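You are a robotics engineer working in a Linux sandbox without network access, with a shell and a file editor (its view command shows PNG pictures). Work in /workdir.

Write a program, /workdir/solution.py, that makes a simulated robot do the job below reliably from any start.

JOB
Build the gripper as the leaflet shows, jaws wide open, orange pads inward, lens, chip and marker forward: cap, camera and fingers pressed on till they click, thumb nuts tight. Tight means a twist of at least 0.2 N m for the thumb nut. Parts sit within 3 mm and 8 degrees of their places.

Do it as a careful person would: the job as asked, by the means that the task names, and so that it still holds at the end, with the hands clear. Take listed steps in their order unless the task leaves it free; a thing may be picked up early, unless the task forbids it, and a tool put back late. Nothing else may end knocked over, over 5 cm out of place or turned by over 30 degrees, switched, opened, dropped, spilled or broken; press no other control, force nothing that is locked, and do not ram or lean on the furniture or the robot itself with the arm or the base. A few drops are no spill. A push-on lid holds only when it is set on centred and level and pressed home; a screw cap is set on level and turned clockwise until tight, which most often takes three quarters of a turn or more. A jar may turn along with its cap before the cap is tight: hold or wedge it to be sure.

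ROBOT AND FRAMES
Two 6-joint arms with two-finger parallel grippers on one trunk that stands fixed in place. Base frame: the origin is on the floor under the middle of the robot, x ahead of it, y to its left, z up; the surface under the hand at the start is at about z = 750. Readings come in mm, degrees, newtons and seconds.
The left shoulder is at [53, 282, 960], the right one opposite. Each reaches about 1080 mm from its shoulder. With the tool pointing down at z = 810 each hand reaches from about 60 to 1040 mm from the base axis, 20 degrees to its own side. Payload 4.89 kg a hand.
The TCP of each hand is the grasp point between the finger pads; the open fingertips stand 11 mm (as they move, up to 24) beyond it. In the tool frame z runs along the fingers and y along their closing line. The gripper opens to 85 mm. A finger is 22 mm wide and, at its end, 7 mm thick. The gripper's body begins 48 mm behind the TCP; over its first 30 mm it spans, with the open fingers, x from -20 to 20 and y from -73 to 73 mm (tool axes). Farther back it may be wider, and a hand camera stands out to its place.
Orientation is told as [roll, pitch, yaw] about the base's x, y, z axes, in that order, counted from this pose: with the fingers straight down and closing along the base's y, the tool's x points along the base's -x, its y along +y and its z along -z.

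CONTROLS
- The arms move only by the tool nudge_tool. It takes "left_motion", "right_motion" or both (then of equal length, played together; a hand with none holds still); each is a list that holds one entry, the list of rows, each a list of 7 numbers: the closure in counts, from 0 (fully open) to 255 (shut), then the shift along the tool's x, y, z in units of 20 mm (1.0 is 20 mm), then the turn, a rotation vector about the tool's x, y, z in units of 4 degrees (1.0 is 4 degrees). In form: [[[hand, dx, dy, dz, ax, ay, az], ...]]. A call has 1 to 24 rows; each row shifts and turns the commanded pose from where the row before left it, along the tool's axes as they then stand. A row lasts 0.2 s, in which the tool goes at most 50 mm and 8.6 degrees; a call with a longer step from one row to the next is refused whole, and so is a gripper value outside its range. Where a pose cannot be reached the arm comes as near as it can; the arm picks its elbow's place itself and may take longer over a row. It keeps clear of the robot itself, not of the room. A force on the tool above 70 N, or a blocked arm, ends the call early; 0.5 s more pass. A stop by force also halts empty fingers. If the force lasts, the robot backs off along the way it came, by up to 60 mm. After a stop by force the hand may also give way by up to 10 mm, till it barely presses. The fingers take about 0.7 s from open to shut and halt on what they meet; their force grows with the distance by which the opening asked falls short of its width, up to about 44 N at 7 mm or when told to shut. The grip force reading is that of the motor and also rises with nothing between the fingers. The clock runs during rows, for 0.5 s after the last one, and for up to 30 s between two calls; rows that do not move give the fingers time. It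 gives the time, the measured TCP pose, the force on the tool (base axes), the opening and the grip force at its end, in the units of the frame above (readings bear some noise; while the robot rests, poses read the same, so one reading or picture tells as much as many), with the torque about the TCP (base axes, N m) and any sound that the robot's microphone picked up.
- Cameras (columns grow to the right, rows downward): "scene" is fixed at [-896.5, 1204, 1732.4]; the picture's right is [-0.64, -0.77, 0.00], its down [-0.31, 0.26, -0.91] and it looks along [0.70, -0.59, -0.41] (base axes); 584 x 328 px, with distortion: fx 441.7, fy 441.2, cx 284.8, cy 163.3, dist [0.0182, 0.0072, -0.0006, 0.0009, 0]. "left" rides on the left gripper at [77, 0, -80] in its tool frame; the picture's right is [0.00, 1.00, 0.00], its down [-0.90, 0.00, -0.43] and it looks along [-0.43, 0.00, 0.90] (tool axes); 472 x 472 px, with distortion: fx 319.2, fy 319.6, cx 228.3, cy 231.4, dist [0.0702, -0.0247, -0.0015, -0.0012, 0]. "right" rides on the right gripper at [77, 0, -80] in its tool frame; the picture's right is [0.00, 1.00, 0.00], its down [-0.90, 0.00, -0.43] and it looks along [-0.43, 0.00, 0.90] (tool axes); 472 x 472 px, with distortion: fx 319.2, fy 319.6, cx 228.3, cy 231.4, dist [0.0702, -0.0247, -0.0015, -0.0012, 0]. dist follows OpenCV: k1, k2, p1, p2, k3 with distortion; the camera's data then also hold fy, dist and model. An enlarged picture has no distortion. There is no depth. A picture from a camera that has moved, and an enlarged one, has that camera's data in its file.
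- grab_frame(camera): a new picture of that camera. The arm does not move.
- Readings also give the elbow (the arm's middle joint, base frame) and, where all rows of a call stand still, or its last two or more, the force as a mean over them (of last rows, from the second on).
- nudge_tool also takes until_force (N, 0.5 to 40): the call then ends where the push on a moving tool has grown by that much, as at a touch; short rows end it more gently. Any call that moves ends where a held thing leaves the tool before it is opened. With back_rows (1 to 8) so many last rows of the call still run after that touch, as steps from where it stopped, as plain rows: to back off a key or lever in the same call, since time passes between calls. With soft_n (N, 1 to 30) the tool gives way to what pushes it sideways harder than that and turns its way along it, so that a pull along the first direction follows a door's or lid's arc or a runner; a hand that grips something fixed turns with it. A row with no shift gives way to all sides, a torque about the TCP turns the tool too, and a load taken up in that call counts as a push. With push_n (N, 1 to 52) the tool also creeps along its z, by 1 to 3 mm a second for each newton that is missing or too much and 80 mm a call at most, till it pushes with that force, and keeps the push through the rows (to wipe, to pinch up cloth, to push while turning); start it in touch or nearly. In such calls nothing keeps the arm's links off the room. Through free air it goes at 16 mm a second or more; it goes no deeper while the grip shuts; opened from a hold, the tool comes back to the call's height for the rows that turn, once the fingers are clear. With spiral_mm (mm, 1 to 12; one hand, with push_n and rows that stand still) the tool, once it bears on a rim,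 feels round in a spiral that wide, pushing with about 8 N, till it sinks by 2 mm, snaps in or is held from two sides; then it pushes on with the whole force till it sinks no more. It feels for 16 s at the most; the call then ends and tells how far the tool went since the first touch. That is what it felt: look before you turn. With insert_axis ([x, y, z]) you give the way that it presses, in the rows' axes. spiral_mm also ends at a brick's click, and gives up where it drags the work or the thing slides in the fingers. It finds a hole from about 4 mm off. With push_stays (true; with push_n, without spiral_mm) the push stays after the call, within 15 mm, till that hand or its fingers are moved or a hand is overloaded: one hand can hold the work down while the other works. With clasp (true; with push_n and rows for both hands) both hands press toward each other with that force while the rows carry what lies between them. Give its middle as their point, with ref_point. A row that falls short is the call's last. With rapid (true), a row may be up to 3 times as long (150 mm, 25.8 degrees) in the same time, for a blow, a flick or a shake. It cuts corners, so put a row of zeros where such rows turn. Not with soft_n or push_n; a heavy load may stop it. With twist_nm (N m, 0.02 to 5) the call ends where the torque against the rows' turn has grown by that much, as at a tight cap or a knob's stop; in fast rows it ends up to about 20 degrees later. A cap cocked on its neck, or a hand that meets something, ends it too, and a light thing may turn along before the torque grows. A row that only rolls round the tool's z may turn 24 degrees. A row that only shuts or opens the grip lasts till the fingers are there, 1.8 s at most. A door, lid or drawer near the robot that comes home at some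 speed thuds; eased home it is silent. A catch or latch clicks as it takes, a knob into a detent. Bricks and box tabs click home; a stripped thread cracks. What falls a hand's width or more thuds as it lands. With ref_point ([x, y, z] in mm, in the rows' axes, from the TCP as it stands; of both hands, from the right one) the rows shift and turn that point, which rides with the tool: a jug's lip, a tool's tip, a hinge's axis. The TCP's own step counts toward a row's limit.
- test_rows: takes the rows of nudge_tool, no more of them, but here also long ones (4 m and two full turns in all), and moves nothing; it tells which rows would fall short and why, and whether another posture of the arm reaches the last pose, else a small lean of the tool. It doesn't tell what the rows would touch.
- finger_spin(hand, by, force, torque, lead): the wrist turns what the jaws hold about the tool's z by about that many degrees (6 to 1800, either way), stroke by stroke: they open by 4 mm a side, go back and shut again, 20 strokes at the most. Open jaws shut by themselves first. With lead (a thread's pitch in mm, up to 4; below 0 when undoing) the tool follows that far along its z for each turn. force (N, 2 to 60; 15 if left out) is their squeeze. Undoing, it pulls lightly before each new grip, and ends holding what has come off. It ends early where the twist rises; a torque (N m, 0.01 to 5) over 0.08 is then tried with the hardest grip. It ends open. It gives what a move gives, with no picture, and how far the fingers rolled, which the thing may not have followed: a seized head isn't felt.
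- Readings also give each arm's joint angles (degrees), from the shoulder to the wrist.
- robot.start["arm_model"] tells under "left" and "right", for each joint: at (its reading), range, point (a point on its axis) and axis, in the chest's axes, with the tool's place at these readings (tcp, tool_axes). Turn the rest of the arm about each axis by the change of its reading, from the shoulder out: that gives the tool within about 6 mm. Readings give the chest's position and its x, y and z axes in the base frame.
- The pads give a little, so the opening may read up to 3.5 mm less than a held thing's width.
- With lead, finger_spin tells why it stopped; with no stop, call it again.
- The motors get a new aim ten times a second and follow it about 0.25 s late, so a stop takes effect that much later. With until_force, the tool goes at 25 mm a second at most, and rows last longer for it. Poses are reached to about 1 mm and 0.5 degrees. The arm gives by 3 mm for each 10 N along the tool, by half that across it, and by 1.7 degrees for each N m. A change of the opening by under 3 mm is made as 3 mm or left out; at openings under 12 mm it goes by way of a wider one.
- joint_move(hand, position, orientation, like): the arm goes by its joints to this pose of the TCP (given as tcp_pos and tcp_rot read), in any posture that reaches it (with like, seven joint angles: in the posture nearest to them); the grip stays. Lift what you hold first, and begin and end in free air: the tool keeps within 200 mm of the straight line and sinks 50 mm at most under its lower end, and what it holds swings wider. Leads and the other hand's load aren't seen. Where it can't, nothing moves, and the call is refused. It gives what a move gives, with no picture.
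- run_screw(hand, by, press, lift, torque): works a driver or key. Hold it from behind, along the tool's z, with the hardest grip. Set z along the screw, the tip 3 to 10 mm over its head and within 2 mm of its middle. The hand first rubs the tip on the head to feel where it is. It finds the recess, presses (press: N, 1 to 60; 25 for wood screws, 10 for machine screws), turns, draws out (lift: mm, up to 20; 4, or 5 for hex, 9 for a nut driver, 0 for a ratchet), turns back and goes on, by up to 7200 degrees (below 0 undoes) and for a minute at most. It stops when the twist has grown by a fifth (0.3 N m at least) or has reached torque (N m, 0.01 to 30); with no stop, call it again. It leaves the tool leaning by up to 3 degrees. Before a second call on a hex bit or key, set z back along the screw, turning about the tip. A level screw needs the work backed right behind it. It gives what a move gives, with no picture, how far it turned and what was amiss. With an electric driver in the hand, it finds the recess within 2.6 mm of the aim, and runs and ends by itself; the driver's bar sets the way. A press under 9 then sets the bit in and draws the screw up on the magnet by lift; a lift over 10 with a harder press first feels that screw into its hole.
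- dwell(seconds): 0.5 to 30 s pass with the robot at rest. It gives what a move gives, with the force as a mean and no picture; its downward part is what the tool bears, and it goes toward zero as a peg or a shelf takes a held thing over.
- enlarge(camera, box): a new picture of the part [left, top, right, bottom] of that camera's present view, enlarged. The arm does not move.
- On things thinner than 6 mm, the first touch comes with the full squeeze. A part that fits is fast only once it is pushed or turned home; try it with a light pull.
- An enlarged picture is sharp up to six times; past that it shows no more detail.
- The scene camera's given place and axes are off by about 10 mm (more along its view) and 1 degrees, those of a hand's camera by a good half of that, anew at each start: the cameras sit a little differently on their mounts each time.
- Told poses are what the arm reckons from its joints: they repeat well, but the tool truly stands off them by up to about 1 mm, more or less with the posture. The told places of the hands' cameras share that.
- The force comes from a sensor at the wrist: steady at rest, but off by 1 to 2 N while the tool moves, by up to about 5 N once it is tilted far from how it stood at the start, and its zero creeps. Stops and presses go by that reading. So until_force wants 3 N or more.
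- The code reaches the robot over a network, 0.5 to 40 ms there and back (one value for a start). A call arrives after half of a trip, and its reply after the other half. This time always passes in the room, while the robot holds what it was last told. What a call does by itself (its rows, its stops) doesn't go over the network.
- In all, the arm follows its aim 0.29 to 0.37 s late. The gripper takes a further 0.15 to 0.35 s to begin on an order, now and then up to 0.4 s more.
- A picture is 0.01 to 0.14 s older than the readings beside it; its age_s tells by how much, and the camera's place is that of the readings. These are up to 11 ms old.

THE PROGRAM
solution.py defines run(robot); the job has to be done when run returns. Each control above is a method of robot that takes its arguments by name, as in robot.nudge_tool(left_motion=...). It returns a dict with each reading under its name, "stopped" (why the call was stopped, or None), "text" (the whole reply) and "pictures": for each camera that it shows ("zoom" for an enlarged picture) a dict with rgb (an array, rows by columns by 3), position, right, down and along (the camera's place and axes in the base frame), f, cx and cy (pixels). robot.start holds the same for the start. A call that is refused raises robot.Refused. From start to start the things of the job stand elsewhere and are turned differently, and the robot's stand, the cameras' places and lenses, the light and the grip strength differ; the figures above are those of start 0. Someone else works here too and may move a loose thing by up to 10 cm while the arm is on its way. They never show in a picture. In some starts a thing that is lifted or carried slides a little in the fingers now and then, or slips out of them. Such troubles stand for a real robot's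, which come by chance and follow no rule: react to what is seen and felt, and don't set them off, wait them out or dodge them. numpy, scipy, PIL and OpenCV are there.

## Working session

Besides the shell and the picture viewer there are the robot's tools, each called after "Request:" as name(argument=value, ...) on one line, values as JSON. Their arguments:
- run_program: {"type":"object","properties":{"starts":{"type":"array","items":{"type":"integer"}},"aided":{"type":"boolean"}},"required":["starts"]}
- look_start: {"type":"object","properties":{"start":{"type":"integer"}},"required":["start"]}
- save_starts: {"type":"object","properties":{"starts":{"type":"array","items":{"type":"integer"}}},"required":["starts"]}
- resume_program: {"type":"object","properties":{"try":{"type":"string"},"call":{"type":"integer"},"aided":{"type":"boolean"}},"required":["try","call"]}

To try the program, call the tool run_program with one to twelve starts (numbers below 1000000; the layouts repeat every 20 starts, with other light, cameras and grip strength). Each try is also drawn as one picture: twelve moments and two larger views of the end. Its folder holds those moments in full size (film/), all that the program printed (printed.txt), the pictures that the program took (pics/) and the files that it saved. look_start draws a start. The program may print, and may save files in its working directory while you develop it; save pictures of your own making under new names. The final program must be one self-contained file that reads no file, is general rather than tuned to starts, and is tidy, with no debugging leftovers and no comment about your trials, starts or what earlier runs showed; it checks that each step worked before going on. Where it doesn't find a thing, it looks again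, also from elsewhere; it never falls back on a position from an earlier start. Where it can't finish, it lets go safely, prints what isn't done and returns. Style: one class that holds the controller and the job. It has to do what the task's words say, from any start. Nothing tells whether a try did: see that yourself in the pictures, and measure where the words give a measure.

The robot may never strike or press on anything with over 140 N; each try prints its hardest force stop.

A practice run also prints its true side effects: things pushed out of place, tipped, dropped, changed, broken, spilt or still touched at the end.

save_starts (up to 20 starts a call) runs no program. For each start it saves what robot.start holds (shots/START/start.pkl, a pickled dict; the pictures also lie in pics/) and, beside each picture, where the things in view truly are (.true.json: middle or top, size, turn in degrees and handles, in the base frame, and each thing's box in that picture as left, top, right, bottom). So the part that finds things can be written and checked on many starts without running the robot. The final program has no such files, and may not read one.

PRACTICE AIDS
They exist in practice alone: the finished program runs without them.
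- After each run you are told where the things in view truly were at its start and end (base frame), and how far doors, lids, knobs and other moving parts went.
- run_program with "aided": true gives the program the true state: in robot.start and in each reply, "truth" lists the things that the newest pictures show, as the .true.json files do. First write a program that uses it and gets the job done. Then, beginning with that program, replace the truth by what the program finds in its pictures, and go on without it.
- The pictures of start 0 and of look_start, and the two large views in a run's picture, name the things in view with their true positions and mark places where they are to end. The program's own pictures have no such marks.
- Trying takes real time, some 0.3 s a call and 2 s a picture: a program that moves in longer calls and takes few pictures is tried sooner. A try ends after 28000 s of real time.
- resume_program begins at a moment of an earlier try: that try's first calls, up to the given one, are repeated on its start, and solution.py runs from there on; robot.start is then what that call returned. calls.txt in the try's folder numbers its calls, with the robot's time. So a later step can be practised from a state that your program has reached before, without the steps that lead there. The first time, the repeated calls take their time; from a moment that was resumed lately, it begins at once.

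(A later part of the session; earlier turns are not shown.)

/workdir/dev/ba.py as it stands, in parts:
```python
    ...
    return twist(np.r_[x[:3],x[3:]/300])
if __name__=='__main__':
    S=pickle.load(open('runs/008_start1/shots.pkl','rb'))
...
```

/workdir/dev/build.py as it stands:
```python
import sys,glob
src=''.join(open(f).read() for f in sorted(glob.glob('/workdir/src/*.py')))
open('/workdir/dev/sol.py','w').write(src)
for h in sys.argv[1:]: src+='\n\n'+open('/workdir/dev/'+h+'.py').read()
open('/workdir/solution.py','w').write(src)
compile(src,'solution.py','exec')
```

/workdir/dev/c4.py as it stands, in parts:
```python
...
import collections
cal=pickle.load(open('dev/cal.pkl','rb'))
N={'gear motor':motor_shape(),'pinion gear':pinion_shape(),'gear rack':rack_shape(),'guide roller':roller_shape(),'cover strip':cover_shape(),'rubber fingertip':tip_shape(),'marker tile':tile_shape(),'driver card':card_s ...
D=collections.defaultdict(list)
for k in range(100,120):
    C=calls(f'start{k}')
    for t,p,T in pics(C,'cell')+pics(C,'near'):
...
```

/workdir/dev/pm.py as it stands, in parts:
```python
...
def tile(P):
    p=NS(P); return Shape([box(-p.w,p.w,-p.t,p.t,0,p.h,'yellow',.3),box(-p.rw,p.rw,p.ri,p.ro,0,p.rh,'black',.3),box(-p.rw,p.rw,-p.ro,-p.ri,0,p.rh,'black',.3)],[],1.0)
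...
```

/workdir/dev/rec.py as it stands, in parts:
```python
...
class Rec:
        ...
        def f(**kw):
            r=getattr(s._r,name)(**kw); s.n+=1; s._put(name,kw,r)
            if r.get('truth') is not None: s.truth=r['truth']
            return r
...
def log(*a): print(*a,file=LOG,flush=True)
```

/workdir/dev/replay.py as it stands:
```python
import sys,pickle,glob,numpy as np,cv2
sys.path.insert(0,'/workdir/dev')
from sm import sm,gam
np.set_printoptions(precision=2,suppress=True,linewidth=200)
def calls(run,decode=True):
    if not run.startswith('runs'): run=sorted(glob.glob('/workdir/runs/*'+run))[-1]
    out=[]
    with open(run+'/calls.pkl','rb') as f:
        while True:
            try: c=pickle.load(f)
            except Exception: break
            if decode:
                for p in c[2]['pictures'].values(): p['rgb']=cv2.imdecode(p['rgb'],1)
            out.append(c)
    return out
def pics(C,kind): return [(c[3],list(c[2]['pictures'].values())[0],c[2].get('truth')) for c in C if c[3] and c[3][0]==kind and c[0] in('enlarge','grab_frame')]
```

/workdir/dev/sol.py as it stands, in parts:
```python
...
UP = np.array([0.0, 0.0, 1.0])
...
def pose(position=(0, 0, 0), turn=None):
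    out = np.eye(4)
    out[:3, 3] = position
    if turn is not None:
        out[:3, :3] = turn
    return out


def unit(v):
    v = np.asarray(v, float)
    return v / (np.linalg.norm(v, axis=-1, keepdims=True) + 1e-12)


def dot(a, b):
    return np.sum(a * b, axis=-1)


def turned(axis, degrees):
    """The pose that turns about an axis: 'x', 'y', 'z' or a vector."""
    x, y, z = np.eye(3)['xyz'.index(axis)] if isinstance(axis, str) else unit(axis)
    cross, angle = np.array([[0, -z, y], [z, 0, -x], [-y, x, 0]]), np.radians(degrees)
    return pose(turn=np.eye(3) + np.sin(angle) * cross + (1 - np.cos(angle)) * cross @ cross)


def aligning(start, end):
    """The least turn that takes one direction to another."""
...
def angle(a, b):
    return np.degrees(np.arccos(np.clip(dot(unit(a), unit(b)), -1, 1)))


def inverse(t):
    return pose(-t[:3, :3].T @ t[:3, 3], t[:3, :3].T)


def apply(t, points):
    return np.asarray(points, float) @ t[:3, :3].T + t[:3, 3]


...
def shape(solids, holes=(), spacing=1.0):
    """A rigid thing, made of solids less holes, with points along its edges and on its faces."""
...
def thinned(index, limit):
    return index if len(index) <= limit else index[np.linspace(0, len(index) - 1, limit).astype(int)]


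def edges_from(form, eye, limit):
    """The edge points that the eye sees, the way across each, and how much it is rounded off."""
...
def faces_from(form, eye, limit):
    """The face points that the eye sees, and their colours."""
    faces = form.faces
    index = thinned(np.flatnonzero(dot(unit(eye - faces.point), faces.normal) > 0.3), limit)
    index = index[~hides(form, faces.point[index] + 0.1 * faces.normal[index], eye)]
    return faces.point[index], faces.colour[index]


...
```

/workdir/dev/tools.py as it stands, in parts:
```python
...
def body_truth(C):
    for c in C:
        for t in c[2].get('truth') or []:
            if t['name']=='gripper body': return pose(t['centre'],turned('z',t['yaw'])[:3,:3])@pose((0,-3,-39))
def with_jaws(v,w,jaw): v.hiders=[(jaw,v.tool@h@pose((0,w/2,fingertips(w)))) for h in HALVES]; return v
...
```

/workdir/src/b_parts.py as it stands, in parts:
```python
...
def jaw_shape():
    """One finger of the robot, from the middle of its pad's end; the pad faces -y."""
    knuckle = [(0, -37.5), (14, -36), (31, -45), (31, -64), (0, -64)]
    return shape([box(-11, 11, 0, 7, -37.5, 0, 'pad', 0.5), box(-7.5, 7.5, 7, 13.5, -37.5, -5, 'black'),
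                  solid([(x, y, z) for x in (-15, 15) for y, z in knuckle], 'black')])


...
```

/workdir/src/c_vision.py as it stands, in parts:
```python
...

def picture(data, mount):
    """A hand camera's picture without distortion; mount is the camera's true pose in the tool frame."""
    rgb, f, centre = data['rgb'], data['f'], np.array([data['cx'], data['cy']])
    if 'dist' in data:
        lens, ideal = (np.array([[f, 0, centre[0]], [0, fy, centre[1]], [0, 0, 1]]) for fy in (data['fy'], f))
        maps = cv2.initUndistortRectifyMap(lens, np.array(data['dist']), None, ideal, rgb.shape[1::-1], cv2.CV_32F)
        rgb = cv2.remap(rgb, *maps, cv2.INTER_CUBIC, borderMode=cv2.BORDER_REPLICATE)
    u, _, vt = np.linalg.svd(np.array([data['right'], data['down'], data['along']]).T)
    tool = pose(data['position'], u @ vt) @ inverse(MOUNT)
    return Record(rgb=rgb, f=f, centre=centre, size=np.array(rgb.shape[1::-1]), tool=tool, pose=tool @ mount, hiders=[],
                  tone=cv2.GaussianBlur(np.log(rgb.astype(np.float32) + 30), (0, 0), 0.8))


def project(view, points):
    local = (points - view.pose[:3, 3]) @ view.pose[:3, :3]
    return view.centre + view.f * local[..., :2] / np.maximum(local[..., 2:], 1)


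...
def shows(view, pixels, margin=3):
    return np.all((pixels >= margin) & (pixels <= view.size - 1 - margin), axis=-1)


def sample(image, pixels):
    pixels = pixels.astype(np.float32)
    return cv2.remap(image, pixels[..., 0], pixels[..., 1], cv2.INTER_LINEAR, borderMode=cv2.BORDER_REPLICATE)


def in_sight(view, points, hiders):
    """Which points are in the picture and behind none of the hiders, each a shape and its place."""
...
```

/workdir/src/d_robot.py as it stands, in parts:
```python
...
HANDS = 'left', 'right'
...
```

```bash
cd /workdir && cat >> src/b_parts.py <<'E'
def turns(count, flips=False):
    """The poses that leave a part looking the same: turns about z, and maybe the same upside down."""
    return [turned('z', 360 * k / count) @ turned('x', flip) for k in range(count) for flip in ((0, 180) if flips else (0,))]


def leaning(*angles):
    return [(np.sin(a), 0, np.cos(a)) for a in np.radians(angles)]


SIDES = [(1, 0, 0), (-1, 0, 0), (0, 1, 0), (0, -1, 0)]


@lru_cache(None)
def kind(name):
    """A kind of thing: its shape, its symmetries, and which of its ways may point up when it lies about."""
    build, symmetries, rests = {
        'body': (body_shape, turns(1), leaning(0)),
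        'motor': (motor_shape, turns(4), leaning(0, 90, 145)),
        'roller': (roller_shape, turns(24, True), leaning(0, 45, 90)),
        'pinion': (pinion_shape, turns(4, True), leaning(0, 30)),
        'rack': (rack_shape, turns(1), leaning(0) + [(0, -1, 0), (0.3, 0.3, -1), (0, 1, 0)]),
        'cover': (cover_shape, turns(2, True), leaning(0) + [(0, 1, 0)]),
        'cap': (cap_shape, turns(24), leaning(0, 40, 90, 140, 180)),
        'nut': (nut_shape, turns(24), leaning(0, 40, 90, 140, 180)),
        'camera': (camera_shape, turns(1), SIDES[:2] + [(0, 1, 0.25), (0, -1, 0.07)] + leaning(0)),
        'tile': (tile_shape, turns(1), leaning(0) + SIDES[2:]),
        'card': (card_shape, turns(1), leaning(0) + SIDES[2:]),
        'finger': (finger_shape, turns(1), SIDES[2:] + [(1, 0, 0.2), (-1, 0, 0.3)] + leaning(0)),
        'tip': (tip_shape, turns(1), leaning(0, 180, 45, -45) + SIDES + [(0, 1, 1), (0, -1, 1)]),
    }[name]
    form = build()
    centre = pose(UP * form.middle[2])
    return Record(name=name, form=form, symmetries=[centre @ turn @ inverse(centre) for turn in symmetries], rests=unit(rests))


E
cat > src/c_vision2.py <<'E'
# ------------------------------------------------------------------ finding things

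TABLE = 750.0
CELL = 0.75

# A colour: log(R / G) and log(B / G) against the table, how far these vary, and the range of log brightness.
PALETTE = {
    'red': (0.79, -0.02, 0.22, 0.15, -2.0, 0.5), 'orange': (0.58, -0.65, 0.18, 0.2, -2.0, 0.5),
    'gold': (0.1, -0.58, 0.12, 0.2, -1.8, 0.6), 'yellow': (0.14, -0.78, 0.12, 0.25, -1.8, 0.3),
    'green': (-0.44, -0.2, 0.18, 0.12, -2.5, 0.0), 'blue': (-0.4, 0.53, 0.16, 0.15, -2.0, 0.0),
    'black': (-0.06, 0.07, 0.1, 0.1, -4.0, -1.05), 'grey': (-0.07, 0.09, 0.045, 0.045, -1.8, -0.2),
    'steel': (-0.05, 0.05, 0.05, 0.045, -1.0, 0.6), 'beige': (-0.01, -0.07, 0.045, 0.04, -1.3, 0.3),
    'white': (-0.02, -0.01, 0.06, 0.07, -0.9, 0.4), 'mat': (-0.13, 0.1, 0.04, 0.05, -1.05, -0.4),
    'table': (0.0, 0.0, 0.035, 0.035, -0.35, 0.3)}


def table_colour(views):
    """The log colour of the table, which makes up most of what is bright in the pictures."""
    logs = np.log(np.vstack([cv2.blur(view.rgb, (5, 5))[::6, ::6].reshape(-1, 3) for view in views]) + 8.0)
    return np.median(logs[logs.mean(1) > np.percentile(logs.mean(1), 85) - 0.15], axis=0)


def likeness(rgb, white, colour):
    """How well pixels agree with a colour of the palette, from 0 to 1."""
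    red, blue, red_spread, blue_spread, darkest, lightest = PALETTE[colour]
    r, g, b = np.moveaxis(np.log(rgb + np.float32(8)) - white.astype(np.float32), -1, 0)
    light = (r + g + b) / 3
    return np.exp(-0.5 * (((r - g - red) / red_spread) ** 2 + ((b - g - blue) / blue_spread) ** 2
                          + ((light - light.clip(darkest, lightest)) / 0.12) ** 2))


def colour_score(views, form, place, hiders=()):
    """How well the pictures show a shape's colours at a place."""
    scores = [np.zeros(1)]
    for view in views:
        points, colours = faces_from(form, apply(inverse(place), view.pose[:3, 3]), 200)
        world = apply(place, points)
        keep = in_sight(view, world, hiders)
        if keep.any():
            rgb = sample(view.soft, project(view, world[keep])[None])[0]
            scores += [likeness(rgb[colours[keep] == colour], view.white, colour) for colour in set(colours[keep])]
    return np.concatenate(scores).mean()


def ground_plan(view, middle, half):
    """A picture laid out on a level square, as maps of its edges, by direction, and of its colours."""
    axis = np.arange(-half, half, CELL)
    x, y = np.meshgrid(middle[0] + axis, middle[1] + axis)
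    pixels = project(view, np.stack([x, y, np.full_like(x, middle[2])], axis=-1))
    shown = shows(view, pixels)
    tone = cv2.GaussianBlur(sample(view.tone, pixels), (0, 0), 0.7)
    along_x, along_y = (cv2.Sobel(tone, cv2.CV_32F, *order) / 8 for order in ((1, 0), (0, 1)))
    cosine, sine = dot(along_x, along_x) - dot(along_y, along_y), 2 * dot(along_x, along_y)
    power = np.hypot(cosine, sine)
    maps = {k: shown * (cosine * np.cos(k * np.pi / 4) + sine * np.sin(k * np.pi / 4)).clip(0) ** 2 / (power ** 2 + 0.04 ** 4)
            for k in range(8)}
    rgb = sample(view.soft, pixels)
    maps.update({colour: shown * likeness(rgb, view.white, colour) for colour in PALETTE})
    return Record(view=view, corner=np.array([x[0, 0], y[0, 0], middle[2]]), stacks={},
                  maps={key: np.uint8(255 * layer) for key, layer in maps.items()})


@lru_cache(None)
def templates(name):
    """For each way of lying: the part's edges and colours as seen from above, in all turns."""
    part, out = kind(name), []
    form = part.form
    stride = int(np.clip(round(form.radius / 10), 2, 6))
    for up in part.rests:
        lying = aligning(up, UP)
        eye = form.middle + 300 * up
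        (edge, across, _), (face, colours) = edges_from(form, eye, 4000), faces_from(form, eye, 1000)
        centre = np.r_[apply(lying, face).mean(0)[:2], apply(lying, form.corners)[:, 2].min()]
        lying = pose(-centre) @ lying
        key = colours[np.linalg.norm(apply(lying, face)[:, :2], axis=1).argmin()]
        some_edges, some_faces = thinned(np.arange(len(edge)), 64), thinned(np.arange(len(face)), 32)
        period = 360 / sum(angle(same[:3, :3] @ up, up) < 1 for same in part.symmetries)
        count = int(np.ceil(np.radians(period) * form.radius / (1.2 * stride * CELL)))
        poses = [turned('z', period * k / count) @ lying for k in range(count)]
        points = np.array([apply(turn, np.vstack([edge[some_edges], face[some_faces]])) for turn in poses])
        ways = np.array([across[some_edges] @ turn[:3, :3].T for turn in poses])
        layers = np.c_[np.round(np.arctan2(ways[..., 1], ways[..., 0]) * 8 / np.pi).astype(int) % 8,
                       np.tile([8 + list(PALETTE).index(colour) for colour in colours[some_faces]], (count, 1))]
        out.append(Record(poses=poses, points=points, layers=layers, edges=len(some_edges), key=key, stride=stride))
    return out


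def guesses(plan, name, within=np.inf, count=4):
    """Likely places of a kind of part in a ground plan, no farther than so much from its middle, with scores."""
    out, margin = [], 40
    for template in templates(name):
        stride, step = template.stride, template.stride * CELL
        if stride not in plan.stacks:
            spread = np.ones((stride + 1 | 1,) * 2, np.uint8)
            layers = [layer if key in PALETTE else cv2.dilate(layer, spread) for key, layer in plan.maps.items()]
            plan.stacks[stride] = np.pad(np.array(layers)[:, ::stride, ::stride], [(0, 0)] + [(margin, margin)] * 2)
        stack = plan.stacks[stride]
        size = stack.shape[1]
        near = np.ones((int(14 / step) | 1,) * 2, np.uint8)
        cells = np.argwhere(cv2.dilate(stack[list(plan.maps).index(template.key)], near) > 130)[:, ::-1]
        cells = cells[np.linalg.norm(cells - size / 2, axis=1) * step < within]
        if not len(cells):
            continue
        eye, heights = plan.view.pose[:3, 3], template.points[0, :, 2] + TABLE + 4
        spots = plan.corner[:2] + (cells - margin) * step
        growth = (eye[2] - plan.corner[2]) / (eye[2] - heights)
        parallax = np.round((spots - eye[:2])[:, None] * (growth[:, None] - 1) / step).astype(np.int32)
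        starts = ((cells[:, None] + parallax) @ [1, size]).astype(np.int32)
        offsets = np.round(template.points[..., :2] * growth[:, None] / step).astype(int) @ [1, size] + template.layers * size ** 2
        scores = np.zeros((len(offsets), len(cells)))
        for k, offset in enumerate(offsets.astype(np.int32)):
            n = template.edges
            colour = stack.take(starts[:, n:] + offset[n:], mode='clip').mean(1) / 255
            fair = np.flatnonzero(colour > 0.3)
            scores[k, fair] = np.sqrt(colour[fair]) * stack.take(starts[fair, :n] + offset[:n], mode='clip').mean(1) / 255
        for _ in range(count):
            k, best = np.unravel_index(scores.argmax(), scores.shape)
            if scores[k, best] > 0.2:
                out.append((scores[k, best], pose((*spots[best], TABLE + 4)) @ template.poses[k]))
            alike = np.linalg.norm(template.points[..., :2] - template.points[k, :, :2], axis=2).mean(1) < 0.25 * kind(name).form.radius
            scores[np.ix_(alike, np.linalg.norm(spots - spots[best], axis=1) < 10)] = 0
    return sorted(out, key=lambda guess: -guess[0])


E
python3 - <<'E'
import re
s=open('/workdir/src/c_vision.py').read()
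s=s.replace("def picture(data, mount):","def picture(data, mount, white=None):")
s=s.replace("""hiders=[],
                  tone=""","""hiders=[],
                  white=white, soft=cv2.GaussianBlur(rgb, (0, 0), 1.0), tone=""")
open('/workdir/src/c_vision.py','w').write(s)
E
python3 dev/build.py; cat > dev/s1.py <<'E'
from tools import *
import time
cal=pickle.load(open('dev/cal.pkl','rb'))
NAMES={'gear motor':'motor','pinion gear':'pinion','gear rack':'rack','guide roller':'roller','cover strip':'cover','rubber fingertip':'tip','marker tile':'tile','driver card':'card','shaft cap':'cap','thumb nut':'nut','gripper body':'body','gripper finger':'finger','wrist camera':'camera'}
def load(k):
    C=calls(f'start{k}'); V={}; T={}
    for kd in ('cell','near','wide'):
        V[kd]=[]
        for t,p,tr in pics(C,kd):
            h='left' if t[2]>=0 else 'right'; v=picture(p,cal[k,h][0]); v.hand=h; v.xy=t[1:]; V[kd].append(with_jaws(v,85,JAW))
            for o in tr: T[o['name'],tuple(o['centre'])]=o
    for h in HANDS:
        w=table_colour([v for v in V['cell'] if v.hand==h])
        for v in sum(V.values(),[]):
            if v.hand==h: v.white=w
    return C,V,list(T.values())
JAW=jaw_shape()
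if __name__=='__main__':
  for k in map(int,sys.argv[1:]):
    C,V,T=load(k); t0=time.time(); plans=[ground_plan(v,(*v.xy,765),175) for v in V['cell']]; print(k,'plans %.1f'%(time.time()-t0),len(T))
    for full,n in NAMES.items():
        t0=time.time(); G=sorted([g for p in plans for g in guesses(p,n)],key=lambda g:-g[0]); f=kind(n).form
        tr=[np.array(o['centre']) for o in T if o['name']==full]
        lab=[next((i for i,c in enumerate(tr) if np.linalg.norm((apply(g[1],f.middle)-c)[:2])<8),-1) for g in G]
        print('  %-7s %.1fs'%(n,time.time()-t0),'true',[('%.2f'%G[lab.index(i)][0],lab.index(i)) if i in lab else None for i in range(len(tr))],'false %.2f'%(G[lab.index(-1)][0] if -1 in lab else 0),len(G))
E
python3 dev/s1.py 100 102
```

```text
100 plans 0.6 16
  motor   0.7s true [('0.95', 0)] false 0.61 114
  pinion  0.1s true [('0.73', 0)] false 0.39 25
  rack    0.3s true [('0.86', 1), ('0.90', 0)] false 0.71 136
  roller  2.2s true [('0.92', 1), ('0.95', 0)] false 0.77 119
  cover   0.2s true [('0.82', 0), ('0.73', 2)] false 0.69 68
  tip     9.4s true [('0.72', 5), ('0.85', 0)] false 0.81 298
  tile    0.4s true [('0.91', 0)] false 0.61 44
  card    0.4s true [('0.74', 0)] false 0.52 4
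  cap     0.1s true [('0.94', 0)] false 0.50 28
  nut     0.2s true [('0.83', 0)] false 0.73 84
  body    0.4s true [('0.43', 0)] false 0.43 16
  finger  0.2s true [('0.85', 0)] false 0.82 60
  camera  1.2s true [] false 0.87 200
102 plans 0.5 16
  motor   0.5s true [('0.79', 0)] false 0.60 116
  pinion  0.1s true [('0.74', 0)] false 0.42 41
  rack    0.3s true [('0.87', 0), ('0.86', 1)] false 0.78 138
  roller  1.6s true [('0.71', 3), ('0.86', 0)] false 0.79 120
  cover   0.1s true [('0.89', 0), ('0.84', 1)] false 0.71 67
  tip     8.1s true [('0.70', 9), ('0.81', 2)] false 0.82 314
  tile    0.4s true [('0.95', 0)] false 0.63 71
  card    0.3s true [('0.72', 0)] false 0.61 4
  cap     0.1s true [('0.97', 0)] false 0.00 29
  nut     0.2s true [('0.92', 0)] false 0.75 108
  body    0.1s true [('0.61', 0)] false 0.44 8
  finger  0.1s true [('0.81', 1)] false 0.82 80
  camera  1.1s true [] false 0.86 200
```

```bash
cd /workdir && ls -la . src dev && wc -l src/*.py
```

```text
.:
total 80
drwxr-xr-x  8 agent agent  4096 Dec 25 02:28 .
drwxr-xr-x 22 root  root   4096 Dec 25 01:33 ..
drwxr-xr-x  2 agent agent  4096 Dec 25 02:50 dev
drwxr-xr-x  2 agent agent  4096 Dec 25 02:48 pics
drwxr-xr-x 36 agent agent  4096 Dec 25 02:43 runs
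drwxr-xr-x 22 agent agent  4096 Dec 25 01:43 shots
-rw-r--r--  1 agent agent 39158 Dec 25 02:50 solution.py
drwxr-xr-x  2 agent agent  4096 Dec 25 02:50 src
drwxr-xr-x  3 agent agent  4096 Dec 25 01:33 start0

dev:
total 216
drwxr-xr-x 2 agent agent  4096 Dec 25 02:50 .
drwxr-xr-x 8 agent agent  4096 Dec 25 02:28 ..
-rw-r--r-- 1 agent agent   474 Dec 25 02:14 b1.pkl
-rw-r--r-- 1 agent agent  8921 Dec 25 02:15 b2.pkl
-rw-r--r-- 1 agent agent  9017 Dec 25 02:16 b3.pkl
-rw-r--r-- 1 agent agent  2036 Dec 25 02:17 ba.py
-rw-r--r-- 1 agent agent  2729 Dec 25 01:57 base.py
-rw-r--r-- 1 agent agent   285 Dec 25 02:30 build.py
-rw-r--r-- 1 agent agent   807 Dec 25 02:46 c1.py
-rw-r--r-- 1 agent agent   382 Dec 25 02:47 c2.py
-rw-r--r-- 1 agent agent  1103 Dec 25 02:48 c3.py
-rw-r--r-- 1 agent agent  2058 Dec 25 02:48 c4.py
-rw-r--r-- 1 agent agent 13253 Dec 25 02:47 cal.pkl
-rw-r--r-- 1 agent agent   278 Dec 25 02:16 corr1l.pkl
-rw-r--r-- 1 agent agent   278 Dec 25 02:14 corr1r.pkl
-rw-r--r-- 1 agent agent  1129 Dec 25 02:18 corrs.pkl
-rw-r--r-- 1 agent agent  5930 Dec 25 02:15 devfit.py
-rw-r--r-- 1 agent agent 14095 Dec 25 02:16 geom.py
-rw-r--r-- 1 agent agent  1991 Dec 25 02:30 h_survey.py
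-rw-r--r-- 1 agent agent   684 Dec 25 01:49 mont.py
-rw-r--r-- 1 agent agent   585 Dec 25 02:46 mos.py
-rw-r--r-- 1 agent agent  3096 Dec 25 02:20 p1.pkl
-rw-r--r-- 1 agent agent  2488 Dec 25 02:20 pm.py
-rw-r--r-- 1 agent agent   923 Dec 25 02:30 rec.py
-rw-r--r-- 1 agent agent   722 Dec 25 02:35 replay.py
-rw-r--r-- 1 agent agent  1620 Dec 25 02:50 s1.py
-rw-r--r-- 1 agent agent   557 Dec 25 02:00 sm.py
-rw-r--r-- 1 agent agent 39158 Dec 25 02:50 sol.py
-rw-r--r-- 1 agent agent  1986 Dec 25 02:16 t1.py
-rw-r--r-- 1 agent agent  1034 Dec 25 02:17 t2.py
-rw-r--r-- 1 agent agent  1411 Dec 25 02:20 t3.py
-rw-r--r-- 1 agent agent   472 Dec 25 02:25 t4.py
-rw-r--r-- 1 agent agent  1969 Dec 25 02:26 t5.py
-rw-r--r-- 1 agent agent  4018 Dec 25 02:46 tools.py

src:
total 52
drwxr-xr-x 2 agent agent  4096 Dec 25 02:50 .
drwxr-xr-x 8 agent agent  4096 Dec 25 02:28 ..
-rw-r--r-- 1 agent agent 10951 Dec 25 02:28 a_geom.py
-rw-r--r-- 1 agent agent  6898 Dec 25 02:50 b_parts.py
-rw-r--r-- 1 agent agent  6733 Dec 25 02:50 c_vision.py
-rw-r--r-- 1 agent agent  7342 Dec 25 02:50 c_vision2.py
-rw-r--r-- 1 agent agent  7234 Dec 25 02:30 d_robot.py
  250 src/a_geom.py
  141 src/b_parts.py
  118 src/c_vision.py
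  124 src/c_vision2.py
  140 src/d_robot.py
  773 total
```

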